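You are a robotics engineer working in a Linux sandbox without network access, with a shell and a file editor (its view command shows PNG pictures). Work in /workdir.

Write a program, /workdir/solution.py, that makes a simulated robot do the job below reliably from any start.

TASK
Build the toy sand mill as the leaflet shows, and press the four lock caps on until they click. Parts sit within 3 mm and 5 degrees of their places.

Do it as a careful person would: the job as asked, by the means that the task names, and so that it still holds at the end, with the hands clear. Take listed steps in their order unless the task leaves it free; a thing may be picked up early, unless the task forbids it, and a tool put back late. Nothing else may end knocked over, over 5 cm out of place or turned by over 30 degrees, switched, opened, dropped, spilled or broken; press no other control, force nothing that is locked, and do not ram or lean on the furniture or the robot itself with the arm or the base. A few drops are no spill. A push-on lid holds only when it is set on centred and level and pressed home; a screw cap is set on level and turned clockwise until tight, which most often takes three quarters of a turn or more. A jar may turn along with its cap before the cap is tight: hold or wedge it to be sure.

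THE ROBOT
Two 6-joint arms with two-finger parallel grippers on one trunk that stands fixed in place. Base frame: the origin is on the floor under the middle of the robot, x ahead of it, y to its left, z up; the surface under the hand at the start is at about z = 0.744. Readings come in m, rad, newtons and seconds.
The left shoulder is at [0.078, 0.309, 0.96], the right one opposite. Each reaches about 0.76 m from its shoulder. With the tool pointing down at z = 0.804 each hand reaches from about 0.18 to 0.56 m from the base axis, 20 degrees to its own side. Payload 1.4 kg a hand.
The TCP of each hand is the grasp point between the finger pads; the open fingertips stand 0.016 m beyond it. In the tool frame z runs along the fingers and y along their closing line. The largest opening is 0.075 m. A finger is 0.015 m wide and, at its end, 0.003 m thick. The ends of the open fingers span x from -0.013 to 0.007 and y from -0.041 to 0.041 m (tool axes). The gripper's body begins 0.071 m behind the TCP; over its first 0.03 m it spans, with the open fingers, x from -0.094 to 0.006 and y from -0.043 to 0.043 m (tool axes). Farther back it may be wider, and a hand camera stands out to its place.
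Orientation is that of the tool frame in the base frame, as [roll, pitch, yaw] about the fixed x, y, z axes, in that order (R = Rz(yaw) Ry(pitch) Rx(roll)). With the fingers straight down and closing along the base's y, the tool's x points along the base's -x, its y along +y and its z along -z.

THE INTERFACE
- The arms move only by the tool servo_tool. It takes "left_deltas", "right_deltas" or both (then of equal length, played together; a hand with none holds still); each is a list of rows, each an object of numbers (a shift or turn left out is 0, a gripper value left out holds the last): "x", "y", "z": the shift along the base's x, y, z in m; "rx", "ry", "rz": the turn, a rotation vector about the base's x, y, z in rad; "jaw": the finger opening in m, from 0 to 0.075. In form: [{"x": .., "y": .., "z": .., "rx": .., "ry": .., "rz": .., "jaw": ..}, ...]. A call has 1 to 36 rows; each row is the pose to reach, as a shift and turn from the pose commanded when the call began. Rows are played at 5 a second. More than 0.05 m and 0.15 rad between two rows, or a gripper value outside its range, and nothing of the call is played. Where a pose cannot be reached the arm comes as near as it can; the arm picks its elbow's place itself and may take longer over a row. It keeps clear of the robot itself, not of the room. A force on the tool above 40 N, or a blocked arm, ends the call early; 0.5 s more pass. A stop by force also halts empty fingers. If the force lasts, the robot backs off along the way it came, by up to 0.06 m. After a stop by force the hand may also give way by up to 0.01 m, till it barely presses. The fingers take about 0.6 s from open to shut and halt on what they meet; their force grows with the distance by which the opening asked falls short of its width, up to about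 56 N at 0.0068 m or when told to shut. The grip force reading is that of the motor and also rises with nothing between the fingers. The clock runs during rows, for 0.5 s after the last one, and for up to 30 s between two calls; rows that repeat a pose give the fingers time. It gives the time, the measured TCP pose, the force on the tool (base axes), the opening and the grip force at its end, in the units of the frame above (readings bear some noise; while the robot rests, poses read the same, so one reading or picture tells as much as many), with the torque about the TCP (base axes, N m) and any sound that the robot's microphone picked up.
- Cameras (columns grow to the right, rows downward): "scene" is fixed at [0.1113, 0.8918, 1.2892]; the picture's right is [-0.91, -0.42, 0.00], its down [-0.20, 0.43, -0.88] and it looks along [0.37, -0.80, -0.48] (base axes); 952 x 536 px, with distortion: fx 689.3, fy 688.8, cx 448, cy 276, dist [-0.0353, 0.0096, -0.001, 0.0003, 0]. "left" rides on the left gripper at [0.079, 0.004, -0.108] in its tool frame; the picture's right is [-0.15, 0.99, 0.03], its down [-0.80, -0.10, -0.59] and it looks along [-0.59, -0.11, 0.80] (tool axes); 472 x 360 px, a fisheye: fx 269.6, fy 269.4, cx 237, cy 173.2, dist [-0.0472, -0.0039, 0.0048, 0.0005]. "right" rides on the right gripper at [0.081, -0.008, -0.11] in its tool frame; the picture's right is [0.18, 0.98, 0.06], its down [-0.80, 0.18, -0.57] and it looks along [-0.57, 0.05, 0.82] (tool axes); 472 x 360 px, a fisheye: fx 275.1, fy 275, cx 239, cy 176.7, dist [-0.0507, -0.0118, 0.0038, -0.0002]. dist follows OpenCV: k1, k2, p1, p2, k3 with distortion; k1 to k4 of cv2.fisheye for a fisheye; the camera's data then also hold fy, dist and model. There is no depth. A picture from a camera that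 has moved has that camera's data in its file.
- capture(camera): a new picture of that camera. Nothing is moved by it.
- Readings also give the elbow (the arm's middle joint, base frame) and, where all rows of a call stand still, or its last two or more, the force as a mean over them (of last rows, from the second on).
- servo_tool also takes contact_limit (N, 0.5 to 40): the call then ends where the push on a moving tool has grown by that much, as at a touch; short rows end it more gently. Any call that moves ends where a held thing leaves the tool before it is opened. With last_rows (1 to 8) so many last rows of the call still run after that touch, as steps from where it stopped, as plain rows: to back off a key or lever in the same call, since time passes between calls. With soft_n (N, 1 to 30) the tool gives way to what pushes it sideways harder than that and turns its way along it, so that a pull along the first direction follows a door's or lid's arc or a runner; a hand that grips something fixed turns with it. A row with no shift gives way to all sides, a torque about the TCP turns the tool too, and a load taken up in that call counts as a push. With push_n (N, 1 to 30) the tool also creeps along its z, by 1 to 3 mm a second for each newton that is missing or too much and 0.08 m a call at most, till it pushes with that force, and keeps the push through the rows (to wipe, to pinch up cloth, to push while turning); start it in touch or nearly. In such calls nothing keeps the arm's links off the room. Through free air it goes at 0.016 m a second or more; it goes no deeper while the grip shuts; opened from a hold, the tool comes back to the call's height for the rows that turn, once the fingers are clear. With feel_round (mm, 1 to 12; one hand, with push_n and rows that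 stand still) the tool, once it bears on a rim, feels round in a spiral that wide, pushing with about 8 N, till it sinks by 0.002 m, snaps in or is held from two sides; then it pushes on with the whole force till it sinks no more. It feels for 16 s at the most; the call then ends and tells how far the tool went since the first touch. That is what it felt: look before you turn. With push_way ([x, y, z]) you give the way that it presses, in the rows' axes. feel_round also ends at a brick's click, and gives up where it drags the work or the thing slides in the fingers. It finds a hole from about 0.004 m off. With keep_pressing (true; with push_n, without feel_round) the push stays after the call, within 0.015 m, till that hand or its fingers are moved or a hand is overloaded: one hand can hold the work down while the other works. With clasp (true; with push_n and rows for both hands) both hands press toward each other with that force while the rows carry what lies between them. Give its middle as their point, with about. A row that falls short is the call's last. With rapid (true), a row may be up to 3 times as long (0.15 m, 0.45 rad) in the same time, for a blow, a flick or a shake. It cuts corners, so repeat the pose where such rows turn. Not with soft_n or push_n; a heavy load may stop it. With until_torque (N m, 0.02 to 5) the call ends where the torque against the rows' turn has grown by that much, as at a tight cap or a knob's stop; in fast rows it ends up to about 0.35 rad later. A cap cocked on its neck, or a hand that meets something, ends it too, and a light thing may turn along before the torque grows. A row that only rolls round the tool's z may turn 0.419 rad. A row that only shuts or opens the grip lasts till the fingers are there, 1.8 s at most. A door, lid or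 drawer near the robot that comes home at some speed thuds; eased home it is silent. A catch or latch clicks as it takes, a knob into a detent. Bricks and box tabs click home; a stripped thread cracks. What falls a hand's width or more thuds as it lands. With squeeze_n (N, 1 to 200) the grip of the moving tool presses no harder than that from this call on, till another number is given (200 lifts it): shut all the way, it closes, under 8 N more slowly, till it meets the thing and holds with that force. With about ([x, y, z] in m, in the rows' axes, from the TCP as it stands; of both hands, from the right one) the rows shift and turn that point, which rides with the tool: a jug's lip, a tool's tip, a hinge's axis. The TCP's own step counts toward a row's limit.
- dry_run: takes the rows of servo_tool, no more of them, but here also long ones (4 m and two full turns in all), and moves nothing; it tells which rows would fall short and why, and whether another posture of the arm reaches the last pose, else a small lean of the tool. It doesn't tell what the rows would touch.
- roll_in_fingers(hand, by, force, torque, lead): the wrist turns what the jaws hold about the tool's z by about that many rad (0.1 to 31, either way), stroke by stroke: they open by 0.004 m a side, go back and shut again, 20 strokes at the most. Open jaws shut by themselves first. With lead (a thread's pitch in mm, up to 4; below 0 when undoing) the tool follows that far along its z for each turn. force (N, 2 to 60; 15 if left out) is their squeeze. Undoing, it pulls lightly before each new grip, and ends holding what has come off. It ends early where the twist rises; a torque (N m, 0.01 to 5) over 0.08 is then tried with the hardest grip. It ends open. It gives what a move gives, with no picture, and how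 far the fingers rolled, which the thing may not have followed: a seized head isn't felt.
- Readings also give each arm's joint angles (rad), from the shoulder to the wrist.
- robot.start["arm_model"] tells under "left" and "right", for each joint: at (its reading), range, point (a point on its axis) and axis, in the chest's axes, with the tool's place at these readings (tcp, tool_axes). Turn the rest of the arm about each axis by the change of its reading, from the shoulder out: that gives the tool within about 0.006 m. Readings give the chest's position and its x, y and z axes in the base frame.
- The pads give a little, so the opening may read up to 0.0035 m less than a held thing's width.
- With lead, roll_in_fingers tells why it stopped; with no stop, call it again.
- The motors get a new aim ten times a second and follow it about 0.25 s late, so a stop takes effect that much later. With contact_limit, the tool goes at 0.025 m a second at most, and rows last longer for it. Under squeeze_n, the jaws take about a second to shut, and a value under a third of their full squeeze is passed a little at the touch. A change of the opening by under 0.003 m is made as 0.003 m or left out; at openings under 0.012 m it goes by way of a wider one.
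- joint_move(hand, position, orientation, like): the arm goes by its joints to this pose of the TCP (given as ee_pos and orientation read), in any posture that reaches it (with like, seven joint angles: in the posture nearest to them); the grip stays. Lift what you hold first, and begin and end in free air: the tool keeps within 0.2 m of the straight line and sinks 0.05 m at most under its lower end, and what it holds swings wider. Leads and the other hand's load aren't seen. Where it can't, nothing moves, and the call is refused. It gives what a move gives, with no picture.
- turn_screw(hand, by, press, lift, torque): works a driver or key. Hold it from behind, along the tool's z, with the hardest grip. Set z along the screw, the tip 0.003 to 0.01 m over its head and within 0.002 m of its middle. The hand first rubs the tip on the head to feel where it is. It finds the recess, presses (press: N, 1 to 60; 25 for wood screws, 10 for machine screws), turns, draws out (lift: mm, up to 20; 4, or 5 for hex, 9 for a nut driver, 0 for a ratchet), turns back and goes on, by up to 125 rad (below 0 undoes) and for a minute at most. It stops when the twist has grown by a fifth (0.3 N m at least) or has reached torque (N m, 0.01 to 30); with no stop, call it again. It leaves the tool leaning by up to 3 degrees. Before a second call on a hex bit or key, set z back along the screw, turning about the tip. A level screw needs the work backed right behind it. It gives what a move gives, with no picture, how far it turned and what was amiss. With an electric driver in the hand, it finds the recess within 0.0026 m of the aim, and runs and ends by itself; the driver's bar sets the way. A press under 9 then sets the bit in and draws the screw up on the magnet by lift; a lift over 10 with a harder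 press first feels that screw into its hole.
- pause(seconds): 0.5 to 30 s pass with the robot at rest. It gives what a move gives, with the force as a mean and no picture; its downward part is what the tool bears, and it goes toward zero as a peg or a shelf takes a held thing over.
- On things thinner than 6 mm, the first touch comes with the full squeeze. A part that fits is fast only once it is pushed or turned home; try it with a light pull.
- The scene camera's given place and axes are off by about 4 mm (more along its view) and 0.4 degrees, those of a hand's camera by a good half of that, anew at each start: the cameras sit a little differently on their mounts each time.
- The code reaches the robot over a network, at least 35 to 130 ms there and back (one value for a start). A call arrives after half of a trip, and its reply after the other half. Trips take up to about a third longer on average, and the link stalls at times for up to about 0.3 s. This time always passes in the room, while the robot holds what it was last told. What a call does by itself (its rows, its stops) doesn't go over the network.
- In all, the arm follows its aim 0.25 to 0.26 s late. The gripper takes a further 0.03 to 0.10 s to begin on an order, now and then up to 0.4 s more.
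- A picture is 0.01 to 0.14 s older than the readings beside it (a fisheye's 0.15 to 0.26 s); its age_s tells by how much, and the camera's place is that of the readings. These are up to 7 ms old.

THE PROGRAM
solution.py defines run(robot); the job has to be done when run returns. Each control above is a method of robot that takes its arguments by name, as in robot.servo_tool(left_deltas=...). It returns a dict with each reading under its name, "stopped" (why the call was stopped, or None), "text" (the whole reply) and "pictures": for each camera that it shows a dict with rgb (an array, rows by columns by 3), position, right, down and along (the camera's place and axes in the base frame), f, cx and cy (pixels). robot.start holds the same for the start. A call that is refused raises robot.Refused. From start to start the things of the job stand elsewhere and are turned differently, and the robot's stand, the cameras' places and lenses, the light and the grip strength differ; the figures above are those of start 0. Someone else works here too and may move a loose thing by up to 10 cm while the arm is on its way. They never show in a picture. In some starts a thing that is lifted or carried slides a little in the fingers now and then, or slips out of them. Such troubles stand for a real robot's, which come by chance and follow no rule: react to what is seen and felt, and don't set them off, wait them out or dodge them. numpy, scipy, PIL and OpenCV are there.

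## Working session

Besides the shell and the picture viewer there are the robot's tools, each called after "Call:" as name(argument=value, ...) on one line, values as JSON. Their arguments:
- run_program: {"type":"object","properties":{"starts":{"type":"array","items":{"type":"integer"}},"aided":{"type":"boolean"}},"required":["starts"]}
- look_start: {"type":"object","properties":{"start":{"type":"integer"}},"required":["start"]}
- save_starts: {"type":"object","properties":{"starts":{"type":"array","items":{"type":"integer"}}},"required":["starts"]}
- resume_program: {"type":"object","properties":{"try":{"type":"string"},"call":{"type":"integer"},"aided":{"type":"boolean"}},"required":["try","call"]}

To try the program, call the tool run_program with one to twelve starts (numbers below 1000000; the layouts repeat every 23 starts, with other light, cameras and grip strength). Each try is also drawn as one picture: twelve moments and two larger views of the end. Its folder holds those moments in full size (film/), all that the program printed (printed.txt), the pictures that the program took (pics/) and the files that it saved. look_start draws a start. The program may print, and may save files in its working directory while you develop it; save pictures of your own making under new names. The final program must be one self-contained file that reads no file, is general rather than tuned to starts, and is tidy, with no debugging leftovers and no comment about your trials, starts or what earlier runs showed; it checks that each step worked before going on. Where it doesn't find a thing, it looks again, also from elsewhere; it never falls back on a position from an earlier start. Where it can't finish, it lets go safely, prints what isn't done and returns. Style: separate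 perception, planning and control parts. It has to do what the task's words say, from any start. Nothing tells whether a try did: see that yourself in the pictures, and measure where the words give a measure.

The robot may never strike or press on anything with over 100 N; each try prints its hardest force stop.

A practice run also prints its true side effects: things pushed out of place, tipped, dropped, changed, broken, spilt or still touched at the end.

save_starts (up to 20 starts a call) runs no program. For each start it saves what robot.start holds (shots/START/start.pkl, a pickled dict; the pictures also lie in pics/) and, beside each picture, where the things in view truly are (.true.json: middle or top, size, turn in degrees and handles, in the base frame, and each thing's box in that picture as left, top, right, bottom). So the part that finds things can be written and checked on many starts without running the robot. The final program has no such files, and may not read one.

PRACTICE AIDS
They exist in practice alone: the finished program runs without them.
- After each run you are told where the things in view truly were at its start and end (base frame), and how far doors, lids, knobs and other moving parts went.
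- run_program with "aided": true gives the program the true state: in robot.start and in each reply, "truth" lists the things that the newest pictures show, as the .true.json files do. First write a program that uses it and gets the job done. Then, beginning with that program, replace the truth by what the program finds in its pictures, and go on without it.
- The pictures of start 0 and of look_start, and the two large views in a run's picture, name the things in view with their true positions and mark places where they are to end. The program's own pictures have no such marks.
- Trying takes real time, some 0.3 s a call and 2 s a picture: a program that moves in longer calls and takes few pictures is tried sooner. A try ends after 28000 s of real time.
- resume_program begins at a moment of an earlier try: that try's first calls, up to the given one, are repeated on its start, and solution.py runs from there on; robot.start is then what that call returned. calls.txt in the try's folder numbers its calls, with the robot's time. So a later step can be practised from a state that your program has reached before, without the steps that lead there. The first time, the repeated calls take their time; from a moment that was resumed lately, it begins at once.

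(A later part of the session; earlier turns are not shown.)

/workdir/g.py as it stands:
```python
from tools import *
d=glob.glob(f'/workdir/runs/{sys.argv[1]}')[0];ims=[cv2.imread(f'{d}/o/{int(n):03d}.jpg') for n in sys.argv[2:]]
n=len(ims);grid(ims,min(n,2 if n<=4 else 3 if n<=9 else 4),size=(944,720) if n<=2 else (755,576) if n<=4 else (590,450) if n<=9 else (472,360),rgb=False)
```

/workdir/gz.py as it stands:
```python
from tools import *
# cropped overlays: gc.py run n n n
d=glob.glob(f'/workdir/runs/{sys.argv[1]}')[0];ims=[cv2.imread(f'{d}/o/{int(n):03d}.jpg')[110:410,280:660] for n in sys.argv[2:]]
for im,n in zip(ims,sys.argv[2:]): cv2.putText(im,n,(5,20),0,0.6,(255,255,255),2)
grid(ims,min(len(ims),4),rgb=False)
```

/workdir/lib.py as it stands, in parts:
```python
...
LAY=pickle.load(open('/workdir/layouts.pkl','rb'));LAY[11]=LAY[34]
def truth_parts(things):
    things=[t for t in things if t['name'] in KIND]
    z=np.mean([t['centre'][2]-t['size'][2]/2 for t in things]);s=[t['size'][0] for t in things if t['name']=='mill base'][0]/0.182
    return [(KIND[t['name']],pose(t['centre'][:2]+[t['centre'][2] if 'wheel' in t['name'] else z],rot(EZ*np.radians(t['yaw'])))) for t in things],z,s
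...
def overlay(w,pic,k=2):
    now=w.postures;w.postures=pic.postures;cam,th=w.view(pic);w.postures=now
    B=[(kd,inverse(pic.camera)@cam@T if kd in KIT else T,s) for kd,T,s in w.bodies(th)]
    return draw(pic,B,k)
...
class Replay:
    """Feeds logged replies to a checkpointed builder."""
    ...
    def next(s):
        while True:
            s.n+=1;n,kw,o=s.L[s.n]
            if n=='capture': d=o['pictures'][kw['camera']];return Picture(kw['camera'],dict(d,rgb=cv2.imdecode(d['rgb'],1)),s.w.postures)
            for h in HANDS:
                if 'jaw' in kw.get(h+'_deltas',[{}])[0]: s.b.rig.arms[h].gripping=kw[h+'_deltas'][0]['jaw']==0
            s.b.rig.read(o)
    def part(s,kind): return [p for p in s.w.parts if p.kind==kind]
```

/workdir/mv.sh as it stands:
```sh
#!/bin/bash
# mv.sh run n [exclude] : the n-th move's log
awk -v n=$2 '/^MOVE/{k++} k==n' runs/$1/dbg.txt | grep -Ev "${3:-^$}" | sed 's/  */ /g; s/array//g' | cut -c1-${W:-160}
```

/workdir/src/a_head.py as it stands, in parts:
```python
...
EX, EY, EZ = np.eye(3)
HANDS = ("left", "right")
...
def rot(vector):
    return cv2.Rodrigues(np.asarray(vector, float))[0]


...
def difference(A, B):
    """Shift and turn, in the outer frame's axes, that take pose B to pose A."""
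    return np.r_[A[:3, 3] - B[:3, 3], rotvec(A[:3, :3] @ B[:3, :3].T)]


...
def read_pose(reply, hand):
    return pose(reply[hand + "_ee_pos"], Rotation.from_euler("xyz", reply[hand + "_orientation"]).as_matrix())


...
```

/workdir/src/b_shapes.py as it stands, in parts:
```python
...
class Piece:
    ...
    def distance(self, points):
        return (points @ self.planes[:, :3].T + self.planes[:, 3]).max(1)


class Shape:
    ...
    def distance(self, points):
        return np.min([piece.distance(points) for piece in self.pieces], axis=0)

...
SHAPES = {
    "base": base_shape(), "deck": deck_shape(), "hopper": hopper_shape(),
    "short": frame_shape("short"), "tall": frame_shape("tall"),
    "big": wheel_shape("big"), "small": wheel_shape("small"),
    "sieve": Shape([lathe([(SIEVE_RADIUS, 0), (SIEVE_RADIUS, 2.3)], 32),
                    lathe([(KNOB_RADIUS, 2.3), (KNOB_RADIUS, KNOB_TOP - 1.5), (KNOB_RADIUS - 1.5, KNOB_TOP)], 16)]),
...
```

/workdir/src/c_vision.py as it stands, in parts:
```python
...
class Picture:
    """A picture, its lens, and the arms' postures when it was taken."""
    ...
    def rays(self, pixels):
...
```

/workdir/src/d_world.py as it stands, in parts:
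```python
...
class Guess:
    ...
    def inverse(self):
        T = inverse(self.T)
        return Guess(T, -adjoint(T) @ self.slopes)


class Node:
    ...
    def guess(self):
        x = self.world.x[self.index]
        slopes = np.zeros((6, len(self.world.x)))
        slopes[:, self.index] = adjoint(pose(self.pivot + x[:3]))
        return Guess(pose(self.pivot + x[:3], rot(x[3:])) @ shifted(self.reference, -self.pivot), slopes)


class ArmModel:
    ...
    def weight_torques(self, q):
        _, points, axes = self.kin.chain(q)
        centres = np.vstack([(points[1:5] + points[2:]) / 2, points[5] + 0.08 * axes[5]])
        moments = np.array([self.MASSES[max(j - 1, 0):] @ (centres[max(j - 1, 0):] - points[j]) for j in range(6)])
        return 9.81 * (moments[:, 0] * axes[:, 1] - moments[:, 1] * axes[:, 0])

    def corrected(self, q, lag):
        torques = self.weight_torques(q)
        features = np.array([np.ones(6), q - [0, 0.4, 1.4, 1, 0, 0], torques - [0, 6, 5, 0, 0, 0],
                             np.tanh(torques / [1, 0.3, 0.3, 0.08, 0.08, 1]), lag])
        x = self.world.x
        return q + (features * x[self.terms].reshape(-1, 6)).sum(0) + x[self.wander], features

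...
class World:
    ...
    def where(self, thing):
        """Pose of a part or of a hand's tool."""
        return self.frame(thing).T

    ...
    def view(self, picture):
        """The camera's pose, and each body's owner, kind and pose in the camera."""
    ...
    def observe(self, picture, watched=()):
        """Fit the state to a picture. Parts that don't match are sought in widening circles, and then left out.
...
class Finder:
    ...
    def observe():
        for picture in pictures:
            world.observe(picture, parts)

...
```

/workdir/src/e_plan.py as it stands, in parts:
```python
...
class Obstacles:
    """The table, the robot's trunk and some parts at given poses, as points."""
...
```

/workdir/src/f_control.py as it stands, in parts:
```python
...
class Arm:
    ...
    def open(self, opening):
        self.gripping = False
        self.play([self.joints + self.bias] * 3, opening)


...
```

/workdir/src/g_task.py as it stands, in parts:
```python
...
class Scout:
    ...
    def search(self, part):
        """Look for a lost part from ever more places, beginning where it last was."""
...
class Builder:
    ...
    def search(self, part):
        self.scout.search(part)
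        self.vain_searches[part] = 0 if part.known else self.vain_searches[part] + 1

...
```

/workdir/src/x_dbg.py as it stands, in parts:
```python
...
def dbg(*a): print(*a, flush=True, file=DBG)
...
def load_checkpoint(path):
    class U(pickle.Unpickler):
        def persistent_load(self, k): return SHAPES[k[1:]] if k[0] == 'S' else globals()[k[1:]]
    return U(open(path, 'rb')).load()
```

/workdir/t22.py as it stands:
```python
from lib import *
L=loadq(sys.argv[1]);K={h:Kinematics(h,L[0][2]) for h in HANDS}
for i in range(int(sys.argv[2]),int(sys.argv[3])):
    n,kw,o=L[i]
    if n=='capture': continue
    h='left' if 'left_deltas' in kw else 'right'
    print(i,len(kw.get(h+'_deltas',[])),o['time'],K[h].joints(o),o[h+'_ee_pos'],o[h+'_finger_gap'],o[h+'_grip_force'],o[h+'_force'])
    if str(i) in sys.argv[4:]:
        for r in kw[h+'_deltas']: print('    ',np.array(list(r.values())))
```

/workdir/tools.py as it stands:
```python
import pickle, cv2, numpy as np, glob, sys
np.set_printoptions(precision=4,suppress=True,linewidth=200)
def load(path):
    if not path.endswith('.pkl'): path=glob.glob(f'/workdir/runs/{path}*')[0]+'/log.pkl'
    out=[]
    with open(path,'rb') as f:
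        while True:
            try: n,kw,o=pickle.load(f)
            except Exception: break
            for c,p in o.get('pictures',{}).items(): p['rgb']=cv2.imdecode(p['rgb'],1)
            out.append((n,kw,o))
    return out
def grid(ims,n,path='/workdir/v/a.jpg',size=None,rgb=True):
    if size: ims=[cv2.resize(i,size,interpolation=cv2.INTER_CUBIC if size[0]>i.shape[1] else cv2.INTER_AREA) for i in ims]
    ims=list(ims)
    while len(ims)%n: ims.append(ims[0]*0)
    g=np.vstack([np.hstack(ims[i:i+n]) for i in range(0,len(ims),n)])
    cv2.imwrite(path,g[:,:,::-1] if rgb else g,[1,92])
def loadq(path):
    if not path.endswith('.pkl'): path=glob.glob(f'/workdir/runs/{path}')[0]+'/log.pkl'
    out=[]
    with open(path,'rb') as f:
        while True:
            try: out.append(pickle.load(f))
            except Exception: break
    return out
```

View /workdir/v/a.jpg

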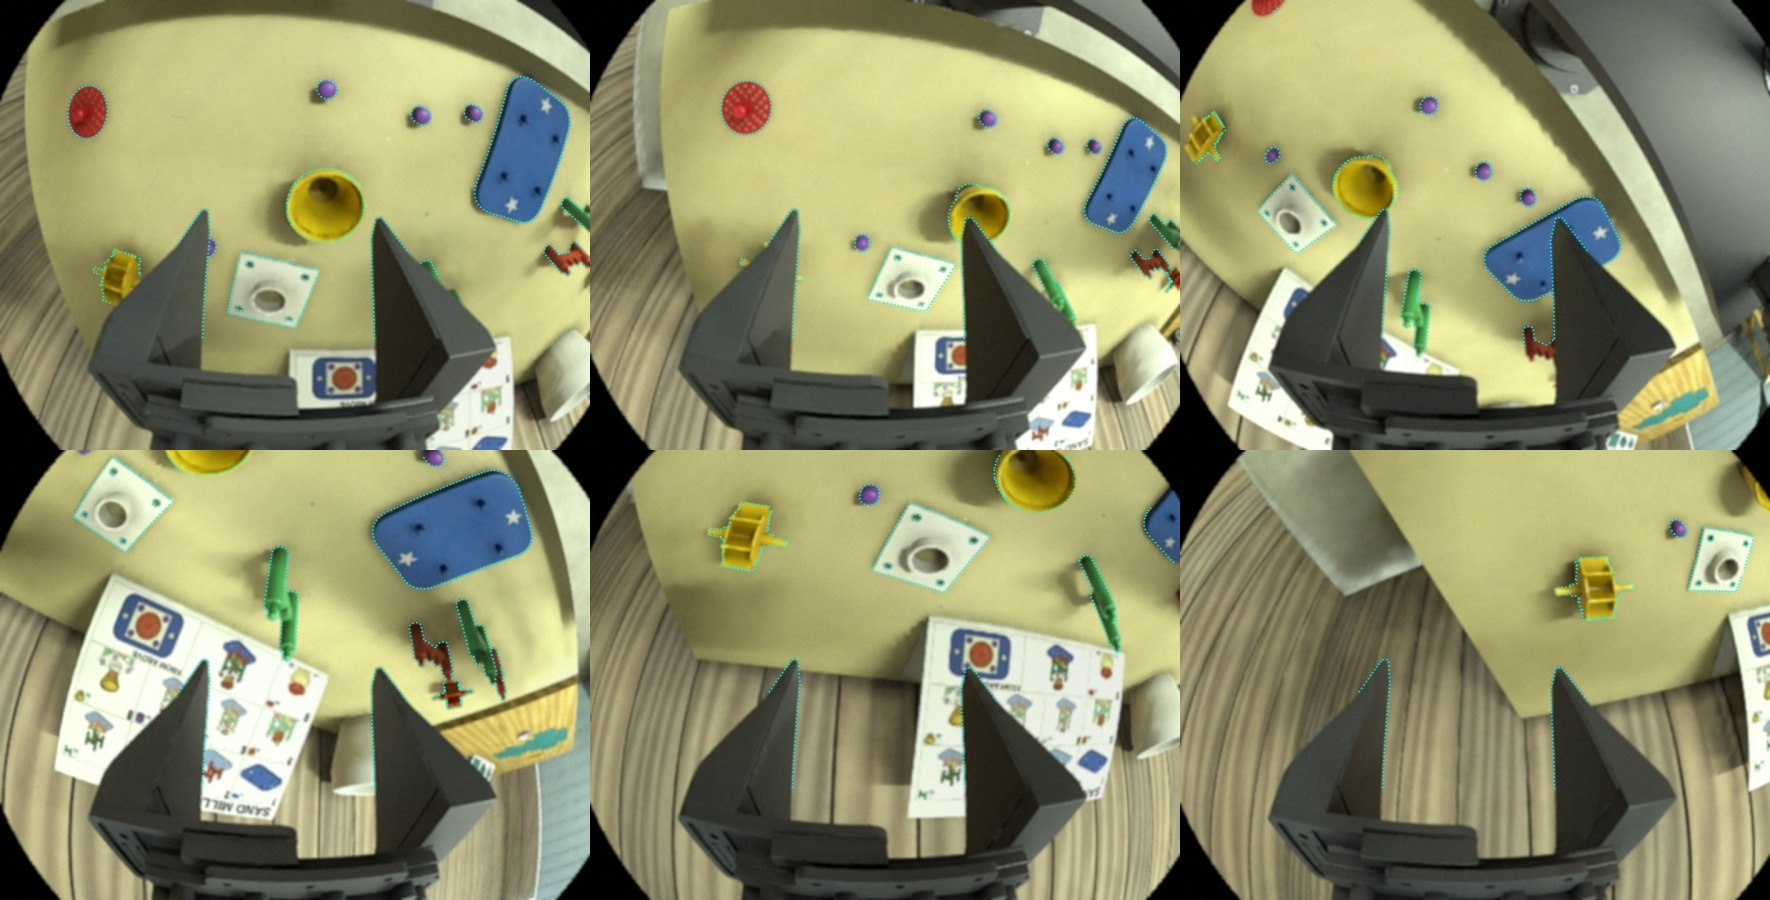

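```bash
cd /workdir && cat > t30.py <<'E'
from lib import *
np.set_printoptions(precision=3,suppress=True,linewidth=200)
for run in sys.argv[1:]:
  for d in sorted(glob.glob(f'runs/{run}*')):
    L=loadq(d+'/log.pkl');st=L[0][2];M={h:inverse(read_pose(st,h))@Picture(h,dict(st['pictures'][h],rgb=np.zeros((2,2,3))),{}).stated for h in HANDS};out=[]
    for i,(n,kw,o) in enumerate(L):
        if n!='capture': last=o;continue
        h=kw['camera']
        if h=='scene': continue
        T=Picture(h,dict(o['pictures'][h],rgb=np.zeros((2,2,3))),{}).stated@inverse(M[h])
        e=np.linalg.norm(difference(T,read_pose(last,h))[:3])*1000
        if e>0.5: out.append('%d:%.1f(%.2f)'%(i,e,last[h+'_joint angles'][3]))
    print(d,' '.join(out))
E
python3 t30.py 011; python3 t22.py 011_start22 127 131; python3 - <<'E'
from lib import *
L=loadq('runs/011_start22/log.pkl')
for i in (130,131): print(L[i][0],L[i][2]['text'][:900]); print({k:v for k,v in L[i][2].items() if k not in('text','pictures','truth')}.keys())
E
```

```text
runs/011_start12 16:0.5(1.74) 26:0.5(1.72) 28:0.9(1.79) 50:0.5(0.99) 79:0.5(0.81) 81:0.5(0.93) 135:0.5(1.49) 171:0.7(2.43) 205:0.7(0.93) 211:0.7(0.78) 244:0.6(2.13) 246:0.7(2.17) 253:0.6(1.09) 263:0.5(1.04) 266:0.6(0.91) 281:0.7(1.51) 290:0.7(2.35) 292:0.6(2.40) 297:0.6(2.37) 301:0.9(0.86) 313:0.7(0.79) 318:0.6(2.22) 360:0.9(1.04) 372:0.5(1.14) 393:0.7(1.19) 396:0.7(1.14) 400:0.6(1.14) 418:0.5(1.27) 421:0.5(1.20) 429:0.6(1.15) 433:0.6(1.15) 437:0.6(0.92) 443:0.5(1.07) 447:0.6(1.52) 450:0.7(1.35) 453:0.6(1.75) 455:0.5(1.75) 457:0.7(1.42) 474:0.5(1.75) 476:0.6(1.42) 490:0.7(1.43) 496:0.6(1.53) 502:0.7(1.75) 506:0.6(1.43) 515:0.6(1.42) 524:0.6(1.42) 526:0.7(1.75) 528:0.6(1.75) 533:0.6(1.43) 538:0.7(1.42)
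runs/011_start13 17:0.5(1.74) 54:0.6(0.93) 89:0.5(1.82) 99:0.5(1.57) 136:0.5(1.57) 172:0.7(1.54) 212:0.5(1.43) 225:0.6(2.32) 231:0.6(2.29) 245:0.5(0.77) 342:0.5(2.20) 408:0.5(1.67) 426:0.6(1.67)
runs/011_start14 7:0.7(1.68) 14:0.7(1.78) 18:0.6(1.67) 22:0.5(1.73) 26:0.6(1.21) 32:0.7(1.24) 53:0.6(1.41) 94:0.5(1.72) 110:0.5(1.79) 114:0.5(1.05) 127:0.9(1.08) 132:0.5(1.10) 174:0.6(2.11) 196:0.6(0.62) 201:0.6(0.84) 205:0.6(0.81) 242:0.6(0.61) 253:0.6(1.78) 256:1.1(0.50) 304:1.0(0.32) 307:0.6(1.96) 309:0.6(2.00) 363:0.7(0.97) 370:0.5(1.00) 376:0.5(1.83) 383:0.6(2.13) 405:0.5(0.97) 418:0.6(1.36) 424:0.7(1.21) 452:0.5(0.81)
runs/011_start15 7:0.5(1.67) 62:0.7(1.00) 118:0.6(1.10) 120:0.6(1.17) 131:0.6(1.20) 166:0.7(0.87) 213:0.6(2.12) 309:0.5(1.10) 325:0.6(1.94) 352:0.6(1.04) 380:0.7(1.51) 397:0.5(1.49) 404:0.6(1.15) 434:0.5(1.49) 448:0.5(0.89) 478:0.5(1.38) 525:1.8(1.08)
runs/011_start18 14:0.5(1.78) 61:0.6(1.16) 80:0.5(1.74) 82:0.5(1.81) 142:0.8(1.20) 167:0.8(1.60) 177:0.7(0.92) 188:0.6(0.79) 203:0.6(0.82) 293:0.5(0.98) 325:0.6(1.14) 341:0.7(1.21) 350:0.8(1.16) 362:0.6(2.29) 382:0.7(2.20) 391:1.0(0.92) 400:0.6(0.83) 424:1.3(1.43) 450:0.7(0.65) 493:0.5(1.27) 542:0.6(0.86) 546:1.4(0.58) 551:0.6(0.95) 555:0.8(0.58)
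runs/011_start20 7:0.6(1.68) 28:0.6(1.20) 34:0.7(1.59) 41:0.5(1.62) 47:0.5(1.57) 92:0.6(1.44) 104:0.6(1.37) 111:0.6(1.98) 115:0.5(1.94) 118:0.6(1.58) 126:0.6(1.64) 150:0.5(1.48) 171:0.8(1.13) 186:0.6(1.39) 233:0.7(0.79) 274:0.7(0.87) 301:0.5(0.96)
runs/011_start21 7:0.6(1.68) 18:0.6(1.68) 30:0.5(1.76) 69:0.5(1.69) 236:0.5(1.00) 354:0.6(0.99) 444:0.6(1.22)
runs/011_start22 5:0.7(1.75) 112:0.6(1.99) 131:1.0(0.47) 139:0.5(0.43) 159:0.6(1.00)
127 36 278.3 [ 1.4147 -0.2366  1.9212  1.2998 -0.0038 -0.0146] [0.0915, 0.5001, 1.0042] 0.0747 0.0 [0.6, 2.1, 1.8]
128 3 279.5 [ 1.4499 -0.2404  1.9219  1.312   0.0014 -0.0025] [0.0844, 0.4978, 1.0048] 0.0747 0.2 [1.3, 1.6, 0.9]
129 36 287.4 [ 0.6219  1.2431  0.4681  1.012  -0.1257 -0.2668] [0.5259, 0.0454, 0.8331] 0.0291 0.0 [-1.9, -1.7, 0.8]
130 2 288.5 [ 0.6221  1.2434  0.4748  0.9932 -0.1256 -0.2651] [0.5282, 0.0473, 0.832] 0.0291 0.0 [1.1, 1.2, 0.7]
servo_tool time: 288.5
left_ee_pos: [0.0842, 0.4975, 1.0048]
left_orientation: [-3.14, 0.147, -1.691]
left_force: [1.3, 1.0, 0.4]
left_moment: [0.04, 0.0, 0.03]
left_finger_gap: 0.0747
left_grip_force: 0.1
left_joint angles: [-1.45, -0.241, 0.0, 1.922, 1.314, 1.569, 0.0]
left_elbow: [0.0552, 0.2571, 1.216]
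right_ee_pos: [0.5282, 0.0473, 0.832]
right_orientation: [3.141, 0.447, -2.227]
right_force: [1.1, 1.2, 0.7]
right_moment: [-0.01, 0.09, 0.0]
right_finger_gap: 0.0291
right_grip_force: 0.0
right_joint angles: [0.621, 1.244, 0.0, 0.475, 0.993, 1.445, -0.265]
right_elbow: [0.2791, -0.1429, 1.045]
right joints allow a turn about the tool's z of: [2.269, -1.745]
chest position: [0.0002, -0.0001, 0.9598]
chest axes: [[1.0, 0.0, 0.0], [0.0, 1.0, 0.0], [0.0, 0.0, 1.0]]
dict_keys(['stopped', 'time', 'left_ee_pos', 'left_orientation', 'left_force', 'left_moment', 'left_finger_gap', 'left_grip_force', 'left_joint angles', 'left_elbow', 'right_ee_pos', 'right_orientation', 'right_force', 'right_moment', 'right_finger_gap', 'right_grip_force', 'right_joint angles', 'right_elbow', "right joints allow a turn about the tool's z of", 'chest position', 'chest axes', 'wall'])
capture taken
dict_keys(['stopped', 'taken', 'wall'])
```

```bash
cd /workdir && cat > t31.py <<'E'
from lib import *
np.set_printoptions(precision=1,suppress=True,linewidth=200)
R=Replay('011_start22',126);w=R.w;p=R.next();p.camera=w.view(p)[0];ims=[overlay(w,p)]
x,P=w.x.copy(),w.P.copy();a=w.arms['right']
for k in (1,3,6):
    w.x,w.P=x.copy(),P.copy();w.P[a.wander,a.wander]*=k*k;T0=w.where('right')
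    w.observe(p);print(k,{q.kind:'%d/%.2f'%v for q,v in p.matches.items()},difference(w.where('right'),T0)*1000,w.x[a.wander]*1000)
ims.append(overlay(w,p));grid(ims,2)
t=[t for t in R.L[130][2]['truth'] if 'tall' in t['name']];print(t,[w.where(q)[:3,3]*1000 for q in R.part('tall')])
E
python3 t31.py
```

```text
1 {'base': '68/0.03', 'tall': '151/0.02', 'short': '49/0.00', 'big': '18/0.00', 'small': '39/0.13'} [-0.  -0.   0.  -0.1 -0.   0. ] [-0.  0.  0. -0.  0. -0.]
3 {'base': '70/0.04', 'tall': '4/0.00', 'short': '53/0.02', 'big': '20/0.00', 'small': '30/0.83'} [-3.6  1.3 -2.2 -4.2  9.2 11.1] [ 4.8  1.7  3.   4.8 -3.8 -5.1]
6 {'base': '74/0.55', 'tall': '16/0.50', 'short': '57/0.91', 'big': '23/0.09', 'small': '24/0.11'} [-11.7  -6.6  -3.1 -25.   35.9  -4.1] [ 4.4 -8.8 23.3 31.4  2.6  7.9]
[{'name': 'tall side frame', 'centre': [0.331, 0.077, 0.849], 'size': [0.097, 0.019, 0.099], 'yaw': -7.0, 'tilt': 0, 'foot_top_z': [0.8, 0.899]}, {'name': 'tall side frame', 'centre': [0.538, 0.035, 0.781], 'size': [0.097, 0.019, 0.099], 'yaw': 51.0, 'tilt': 0, 'foot_top_z': [0.731, 0.831]}] [array([532. ,  37.7, 735.9]), array([325.4,  81.5, 804.2])]
```

View /workdir/v/a.jpg

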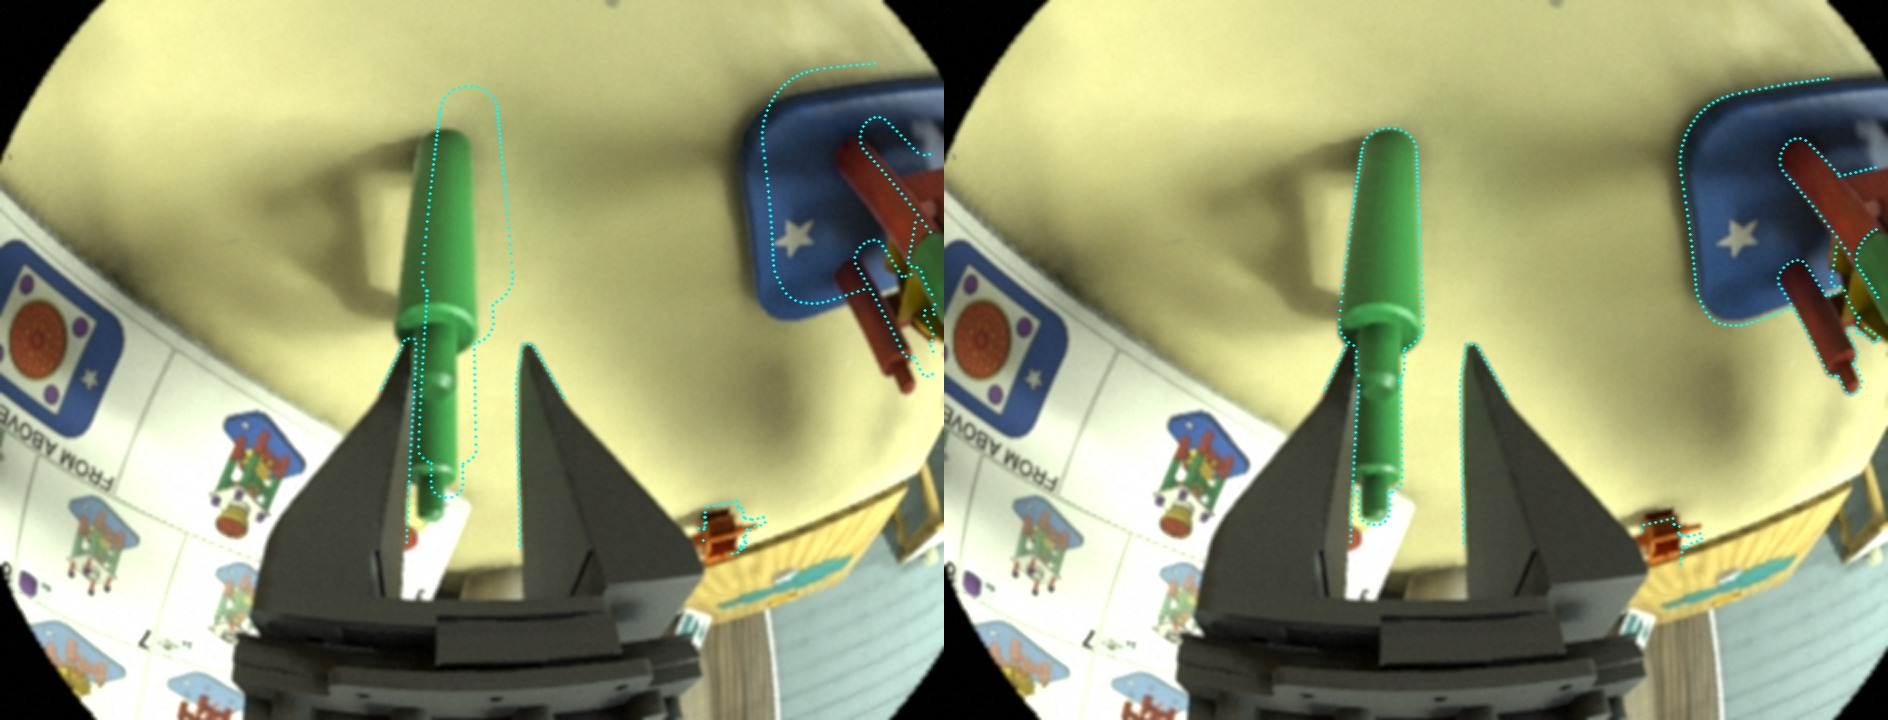

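```bash
cd /workdir && python3 g.py 011_start13 120 121; python3 t22.py 011_start13 270 275
```

```text
270 24 461.7 [-0.8299  0.2886  2.2077  0.6464  0.0636 -0.3732] [0.2086, 0.0982, 0.8145] 0.0385 0.1 [-0.4, 0.0, 1.8]
272 9 464.4 [-0.8349  0.4218  2.2533  0.4712  0.0602 -0.3661] [0.2085, 0.0977, 0.7701] 0.0385 0.0 [0.9, -1.0, 1.0]
274 9 467.3 [-0.8283  0.2942  2.2108  0.634   0.0625 -0.3612] [0.2099, 0.0984, 0.8121] 0.0385 0.1 [-0.5, -0.6, -1.3]
```

View /workdir/v/a.jpg

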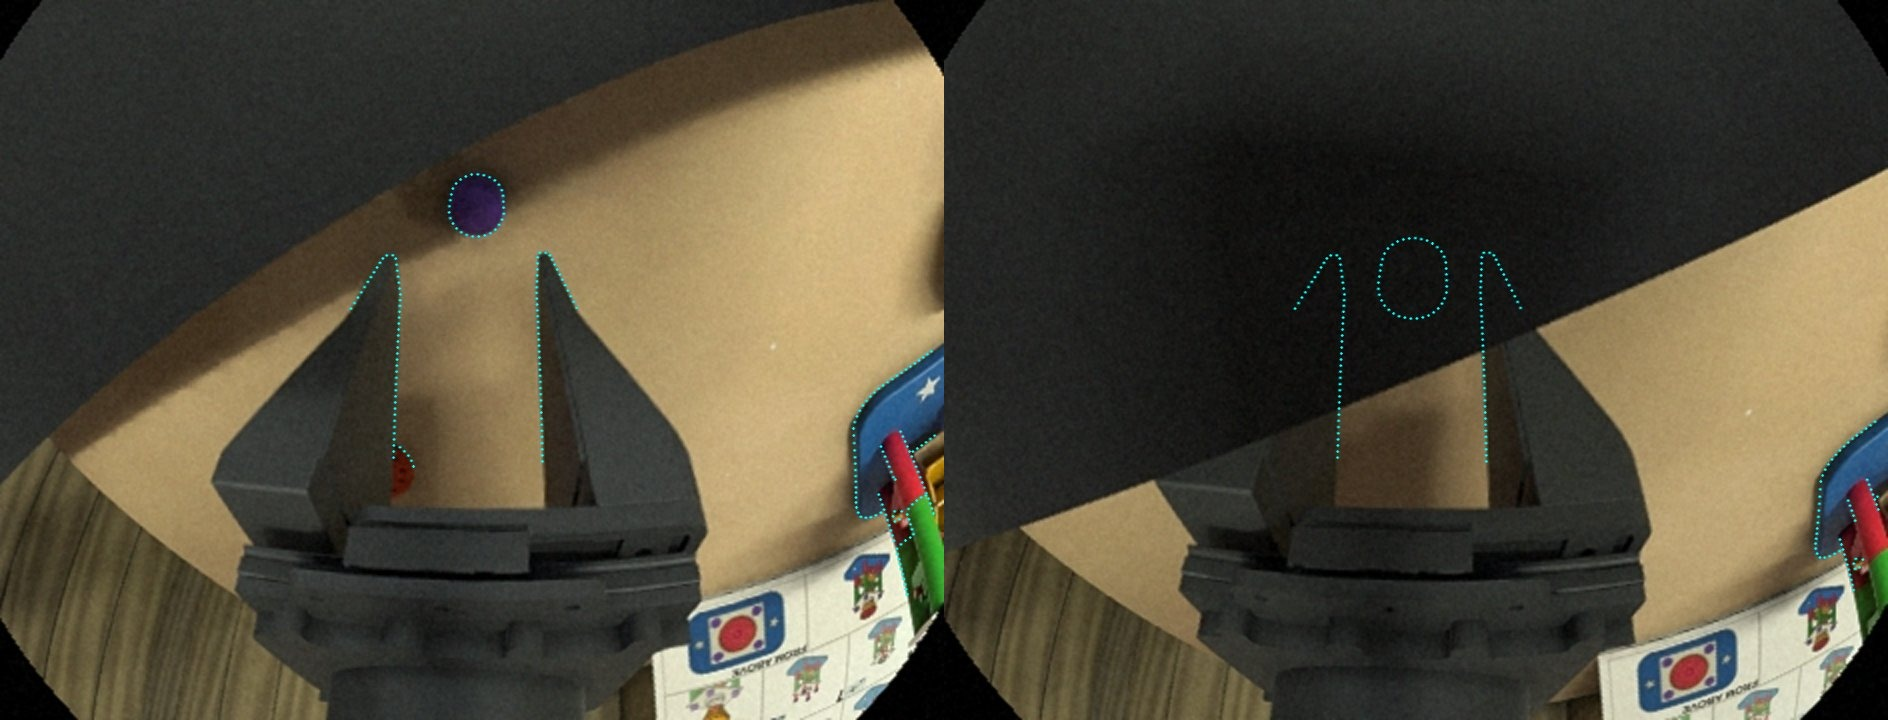

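```bash
cd /workdir && python3 - <<'E'
from lib import *
np.set_printoptions(precision=4,suppress=True,linewidth=200)
R=Replay('011_start13',269);w=R.w;N=[]
for px in ([(50,438),(200,298),(400,165),(650,52),(870,2)],[(946-944,548),(1200-944,463),(1540-944,328),(1886-944,169)]):
    p=R.next();C=w.view(p)[0];r=p.rays(np.array(px)/2)@C[:3,:3].T;n=np.linalg.svd(r)[2][2];N.append(np.r_[n,-n@C[:3,3]]);print(C[:3,3],N[-1],r@n)
N=np.array(N);print(np.linalg.solve(N[:,[0,2]],-N[:,3]-N[:,1]*0.12),w.table_height)
print(w.arms['left'].stand.guess().T[:3,3]-w.arms['left'].kin.origin,w.arms['right'].stand.guess().T[:3,3]-w.arms['right'].kin.origin)
E
python3 g.py 011_start13 1 122 124 2
```

```text
[0.1 0.1 0.9] [-1.   0.  -0.3  0.4] [-0.  0.  0.  0. -0.]
[0.1 0.1 0.9] [-0.8  0.  -0.6  0.7] [ 0. -0. -0.  0.]
[0.2 0.9] 0.7475671439268237
[-0. -0. -0.] [-0. -0. -0.]
```

View /workdir/v/a.jpg

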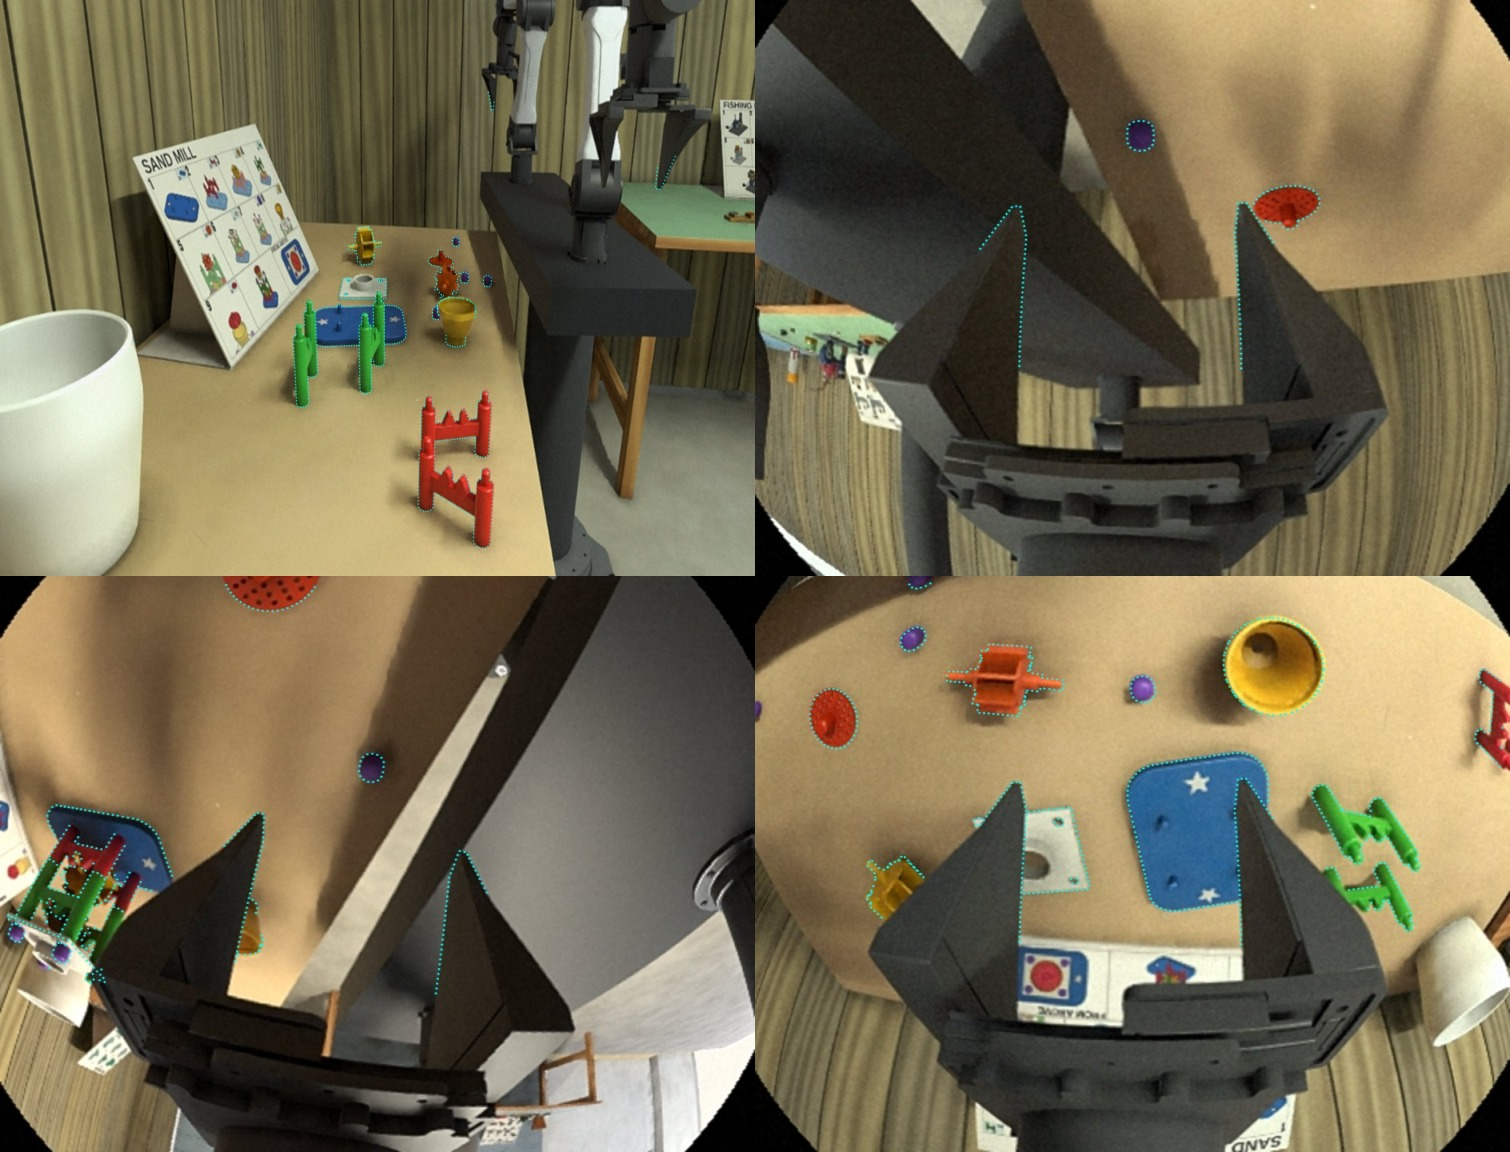

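```bash
cd /workdir && python3 - <<'E'
from lib import *
R=Replay('011_start13',269);w=R.w;N=[]
for px in ([(50,438),(200,298),(400,165),(650,52),(870,2)],[(946-944,548),(1200-944,463),(1540-944,328),(1886-944,169)]):
    p=R.next();C=w.view(p)[0];r=p.rays(np.array(px)/2)@C[:3,:3].T;n=np.linalg.svd(r)[2][2];N.append(np.r_[n,-n@C[:3,3]]);print(C[:3,3]*1000,N[-1]*1000,r@n*1000)
N=np.array(N);print(np.linalg.solve(N[:,[0,2]],-N[:,3]-N[:,1]*0.12)*1000,w.table_height)
print([(w.arms[h].stand.guess().T[:3,3]-w.arms[h].kin.origin)*1000 for h in HANDS])
print(Obstacles(w,[]).distance(SHAPES['bracket'],w.where('left')))
L=np.array([T[:2,3] for l in range(23) for k,T in truth_parts(LAY[l])[0]]);K=[(l,k) for l in range(23) for k,T in truth_parts(LAY[l])[0]]
print([(K[i],L[i]*1000) for i in np.argsort(L[:,0])[:8]])
E
```

```text
[139.8 147.  921.6] [-965.8    7.  -259.3  372.9] [-15.4   4.   11.2   3.5 -13.7]
[140.7 147.1 878.1] [-775.6    6.4 -631.2  662.5] [ 2.7 -1.6 -1.1  2.2]
[156.5 858.5] 0.7475671439268237
[array([-4.3, -3.5, -2. ]), array([-8.8, -0.7, -1.7])]
0.013293853738864506
[((13, 'cap'), array([213., 102.])), ((6, 'big'), array([229., 439.])), ((4, 'big'), array([232., 501.])), ((12, 'cap'), array([ 241., -241.])), ((6, 'small'), array([246., 329.])), ((6, 'cap'), array([246., -83.])), ((10, 'cap'), array([ 253., -341.])), ((3, 'cap'), array([255.,  98.]))]
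```

```bash
cd /workdir && ./mv.sh 011_start12 13 | head -90 | cut -c1-120
```

```text
MOVE sieve right tilt 30 width 16 fit cost 0.6 [ 396. -275.3 747.5] -> [384.1 71.6 958. ] call 346 wall 699 cpu 40
 pic 148 right sieve 93/0.99
 pic 149 right sieve 94/0.93
 seen [ 1.9 -0.1 -2.2 0. -0.5 1.4]
 settle [-1. 0.4 -1. 1.8 10. 0.6]
 settle [-0.7 0.3 -1. -1.9 6.8 8.4]
 gap 14.3 of 16.1
 pic 150 right sieve 91/0.89
 pic 151 scene sieve 18/1.00
 in hand [ 0.3 -0.1 -0.3 1. 7.8 -3.4] gap 14.3
 pic 152 right sieve 91/0.86 base 0/0.00 hopper 57/0.98
 pic 153 scene sieve 13/1.00 base 64/1.00 hopper 25/0.60
 settle [-0.7 0.7 1.2 -4.7 -9.5 32.3]
 settle [ -0.4 0.4 0.6 -10.8 -15.5 47.3]
 pic 154 right sieve 93/0.74 base 0/0.00 hopper 52/0.85
 pic 155 scene sieve 0/0.00 base 64/1.00 hopper 19/0.57
 seen [ -0.7 0.1 1. -9.7 -15.6 46.8]
 in [ -0.7 0.1 -3.3 -3.1 -25.9 55.3] [-0.7 -1.4 0.7]
 settle [ -0.7 0.1 1.4 8.5 -18.4 -6. ]
 settle [ -1. 0.4 0.4 6.3 -16.9 -2.4]
 settle [ -0.6 0.2 0.8 3.2 -24.2 10.6]
 settle [ -0.4 0.1 0.8 1.7 -26.5 14.3]
 pic 156 right sieve 32/0.66 base 1/1.00 hopper 134/0.90
 pic 157 scene sieve 0/0.00 base 64/1.00 hopper 13/0.93
 seen [ 0.7 -1.3 -1.3 -19.9 -58.1 11.6]
 settle [ -1.2 -1. -1.5 3.8 -14.6 -139.2]
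 settle [ -1. -1. -1. 4.7 -15.8 -137.2]
 settle [ -1.1 -1.1 -1.1 4.9 -15.1 -138. ]
 settle [ -0.8 -1.3 -1.1 4.8 -14.9 -139.6]
 pic 158 right sieve 35/0.66 base 4/1.00 hopper 107/0.94
 pic 159 scene sieve 0/0.00 base 64/1.00 hopper 18/0.83
 seen [ -0.4 -1.2 -2.7 14. -61.1 -136.8]
 settle [ 0.7 0.1 -4.1 -24.2 -15.8 -143.4]
 settle [ -0.1 0.4 -3.5 -21.7 -15.3 -146.4]
 settle [ 0.4 -0.1 -3.6 -22.3 -16.1 -146.9]
 settle [ 0.2 0.1 -3.5 -21.6 -15. -149.1]
 pic 160 right sieve 35/0.60 base 0/0.00 hopper 96/0.95
 pic 161 scene sieve 0/0.00 base 64/1.00 hopper 21/0.81
 seen [ 0. 0.2 -4. -7.4 -16. -152.6]
 settle [ 0.3 -0. -3.9 -7.1 -16. -152. ]
 settle [ 0. 0.3 -3.9 -6. -15.1 -153.3]
 settle [ -0. 0.4 -3.9 -7.1 -16.2 -152.1]
 settle [ -0.2 0.6 -3.9 -7.1 -16.3 -150.5]
 pic 162 right sieve 35/0.63 base 0/0.00 hopper 99/0.98
 pic 163 scene sieve 0/0.00 base 64/1.00 hopper 22/0.77
 seen [ -0. 0.5 -4. -1.3 -14.2 -156.6]
 pic 164 right sieve 92/0.87 base 0/0.00 hopper 51/0.92
 pic 165 scene sieve 10/0.90 base 64/1.00 hopper 18/1.00
 pic 166 right sieve 92/0.85 base 0/0.00 hopper 46/0.92
 pic 167 scene sieve 0/0.00 base 64/1.00 hopper 18/0.89
 seen [-0.2 0.7 0.2 3.9 1.4 -1.6]
 in [ -0.2 0.7 -1.3 12.9 -14.2 6.5] [-1.6 -2.4 -0.7]
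 settle [ -0.2 0.5 0.2 13.5 -7.5 -52.7]
 pic 168 right sieve 33/0.67 base 0/0.00 hopper 115/0.88
 pic 169 scene sieve 0/0.00 base 64/1.00 hopper 12/1.00
 seen [ 0.5 0.1 -2.6 -3.2 -51.6 -53.3]
 settle [ -0.6 -0.2 -0.9 7.6 -36.9 -114.9]
 settle [ -0.4 -0. -1.7 5.5 -37.2 -110.5]
 settle [ -0.2 -0.2 -1.2 6.6 -37.6 -112.1]
 settle [ -0.3 -0.4 -1.6 6.2 -35.8 -113.3]
 pic 170 right sieve 34/0.68 base 2/1.00 hopper 112/0.93
 pic 171 scene sieve 0/0.00 base 64/1.00 hopper 16/0.75
 seen [ -0.1 -0.9 -2.4 8.2 -67.3 -111.2]
 settle [ 0.6 0.1 -4.4 -11.6 -2.3 -10.3]
 settle [ 0.1 0.2 -3.7 -9.9 -3.3 -11.3]
 settle [-0.4 0.6 -3.6 -9.8 -3.4 -8.3]
 settle [ -0.1 0.4 -3.5 -12.9 -7.9 -1.6]
 pic 172 right sieve 35/0.66 base 0/0.00 hopper 98/0.86
 pic 173 scene sieve 0/0.00 base 64/1.00 hopper 17/1.00
 seen [-0.1 0.6 -4.1 1.5 -7.6 -5. ]
 settle [ 0.1 0.6 -4. 0.9 -9.2 -0.9]
 settle [ 0.6 -0.2 -3.9 5.3 -2.7 -42.8]
 settle [ 0.4 -0. -3.9 6.4 -1. -47.3]
 settle [ 0.7 -0.3 -3.9 7.2 0. -48.4]
 pic 174 right sieve 35/0.66 base 0/0.00 hopper 108/0.93
 pic 175 scene sieve 0/0.00 base 64/1.00 hopper 7/0.71
 seen [ 0.3 -0.6 -3.1 5.7 4.4 -47.9]
 pic 176 right sieve 94/0.85 base 0/0.00 hopper 54/0.86
 pic 177 scene sieve 8/0.00 base 64/1.00 hopper 13/0.85
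 pic 178 right sieve 93/0.72 base 0/0.00 hopper 50/0.73
 pic 179 scene sieve 0/0.00 base 64/1.00 hopper 16/0.55
 seen [-0.9 1.2 1.1 7.9 3.1 -1.8]
 settle [ 0.7 0.6 0.3 -0.4 -6.9 21. ]
 settle [-1.1 -1.5 -0.2 -7.8 0.5 20.3]
 settle [-0.3 -0.1 0.4 -1.6 -3. 20. ]
 pic 180 right sieve 93/0.77 base 0/0.00 hopper 50/0.91
 pic 181 scene sieve 0/0.00 base 64/1.00 hopper 20/0.78
 seen [ 0. -0.2 0.5 -2. -4.1 21.7]
 in [ -0.4 -0.1 0.5 13.8 -15.3 16. ] [-3.1 -2. -0.7]
 settle [ -0. -0.3 0.5 11.6 -13.8 16.3]
```

```bash
cd /workdir && python3 gz.py 011_start12 154 156 158 160; ./mv.sh 011_start12 13 settle | tail -n +52 | head -24 | cut -c1-150
```

```text
 seen [ 0. -0.2 0.5 -2. -4.1 21.7]
 in [ -0.4 -0.1 0.5 13.8 -15.3 16. ] [-3.1 -2. -0.7]
 pic 182 right sieve 33/0.69 base 1/1.00 hopper 137/0.89
 pic 183 scene sieve 0/0.00 base 64/1.00 hopper 13/1.00
 seen [ -0.1 -0.1 0.8 11.9 -13.6 15.7]
 pic 184 right sieve 34/0.82 base 0/0.00 hopper 122/0.96
 pic 185 scene sieve 0/0.00 base 64/1.00 hopper 19/0.87
 RESULT [ -1.6 -0.2 2.8 14.9 40.4 -15.9] [2.1 2.6 2.5]
 TRUTH [ -0. -0. 215.5] z [203.8 227.1] yaw -83.0 tilt 0 base [0.382, 0.071, 0.752] -166.0
 pic 186 right base 44/1.00 tall 42/0.90 tall 43/1.00 short 22/1.00 short 34/0.99 hopper 75/0.92 sieve 13/0.38 big 42/0.57 small 24/0.37 deck 73/0.93 
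 pic 187 scene base 25/0.56 tall 0/0.00 tall 0/0.00 short 0/0.00 short 0/0.00 hopper 27/0.63 sieve 13/0.08 big 0/0.00 small 0/0.00 deck 11/0.91 cap 0/
 pic 188 right base 53/0.99 tall 3/0.33 tall 107/0.92 short 3/0.33 short 71/0.81 hopper 67/0.66 sieve 13/0.21 big 16/0.37 small 23/0.31 deck 68/0.81 c
 pic 189 scene base 64/1.00 tall 8/0.97 tall 5/1.00 short 15/0.95 short 6/0.83 hopper 47/0.88 sieve 13/0.15 big 4/0.57 small 0/0.00 deck 53/0.98 cap 1
 INSPECT gone ['sieve', 'small'] [('short', ([0.4, 0.2, 0.4])), ('short', ([0.3, 0. , 0.2])), ('big', ([0.2, 0.7, 0.9])), ('tall', ([0.3, 0.7, 0.8])),
 pic 190 right sieve 0/0.00
 pic 191 scene sieve 0/0.00
 pic 192 right sieve 0/0.00
 pic 193 scene sieve 0/0.00
 examined sieve [382.6 70.7 747.8] False [382.6 70.7 747.8] 1.0
 pic 194 right 
 pic 195 right 
 pic 196 right 
 pic 197 left 
 pic 198 left 
```

View /workdir/v/a.jpg

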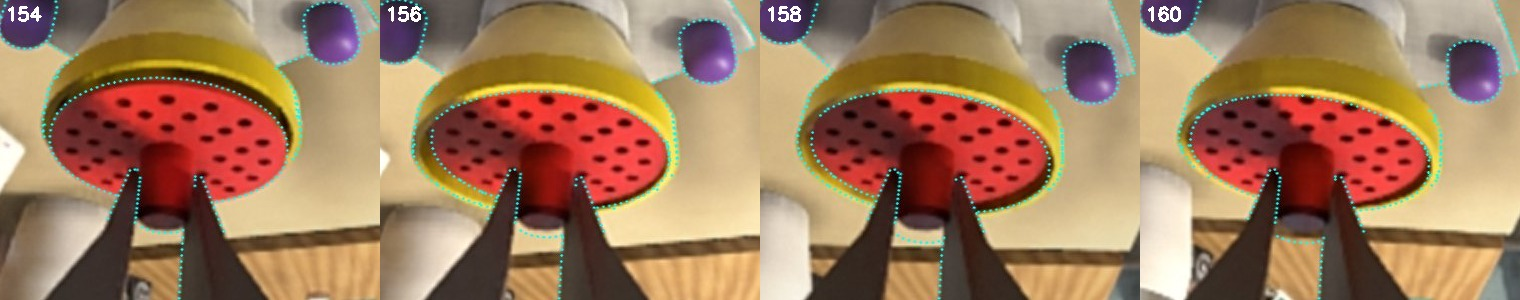

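```bash
cd /workdir && cat > t32.py <<'E'
from lib import *
import re
rows=[]
for d in sorted(sum((glob.glob(f'runs/{a}*') for a in sys.argv[1:]),[])):
    run=d[5:];calls=[(int(re.search(r'call (\d+)',l)[1]),l.split()[2]) for l in open(d+'/dbg.txt') if l.startswith('MOVE')]
    R=Replay(run,calls[0][0])
    for c,h in calls:
        R.b=load_checkpoint(f'{d}/ck/{c}.pkl');R.w=w=R.b.world;R.n=c;p=R.next();a=w.arms[h]
        if p.name!=h: continue
        w.P[a.wander,a.wander]+=(8*a.WANDER)**2;T0=w.where(h);w.observe(p);m=np.array(list(p.matches.values())).reshape(-1,2)
        q=w.postures[h].joints;e=difference(w.where(h),T0);Y=rot(EZ*q[0]);tq=a.weight_torques(a.corrected(q,w.postures[h].lag)[0])
        rows.append(np.r_[int(run.split('start')[1]),c,h=='left',m[:,0].sum(),m[:,0]@m[:,1]/max(m[:,0].sum(),1),q,e[:3]@Y*1000,e[3:]@Y*1000,tq,w.postures[h].lag])
A=np.array(rows);np.save('/tmp/B.npy',A);A=A[(A[:,3]>100)&(A[:,4]>0.7)]
np.set_printoptions(precision=2,suppress=True,linewidth=220)
print(len(A),'sd',A[:,11:17].std(0),'mad',1.48*np.median(np.abs(A[:,11:17]),0))
for r in A[np.argsort(-np.linalg.norm(A[:,11:14],axis=1))[:22]]: print(r[:4].astype(int),'%.2f'%r[4],r[5:11],r[11:17].round(1),r[18:22])
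E
time python3 t32.py 010 011
```

```text
Traceback (most recent call last):
  File "/workdir/t32.py", line 8, in <module>
    R.b=load_checkpoint(f'{d}/ck/{c}.pkl');R.w=w=R.b.world;R.n=c;p=R.next();a=w.arms[h]
        ^^^^^^^^^^^^^^^
NameError: name 'load_checkpoint' is not defined

real	0m0.582s
user	0m0.417s
sys	0m0.145s
```

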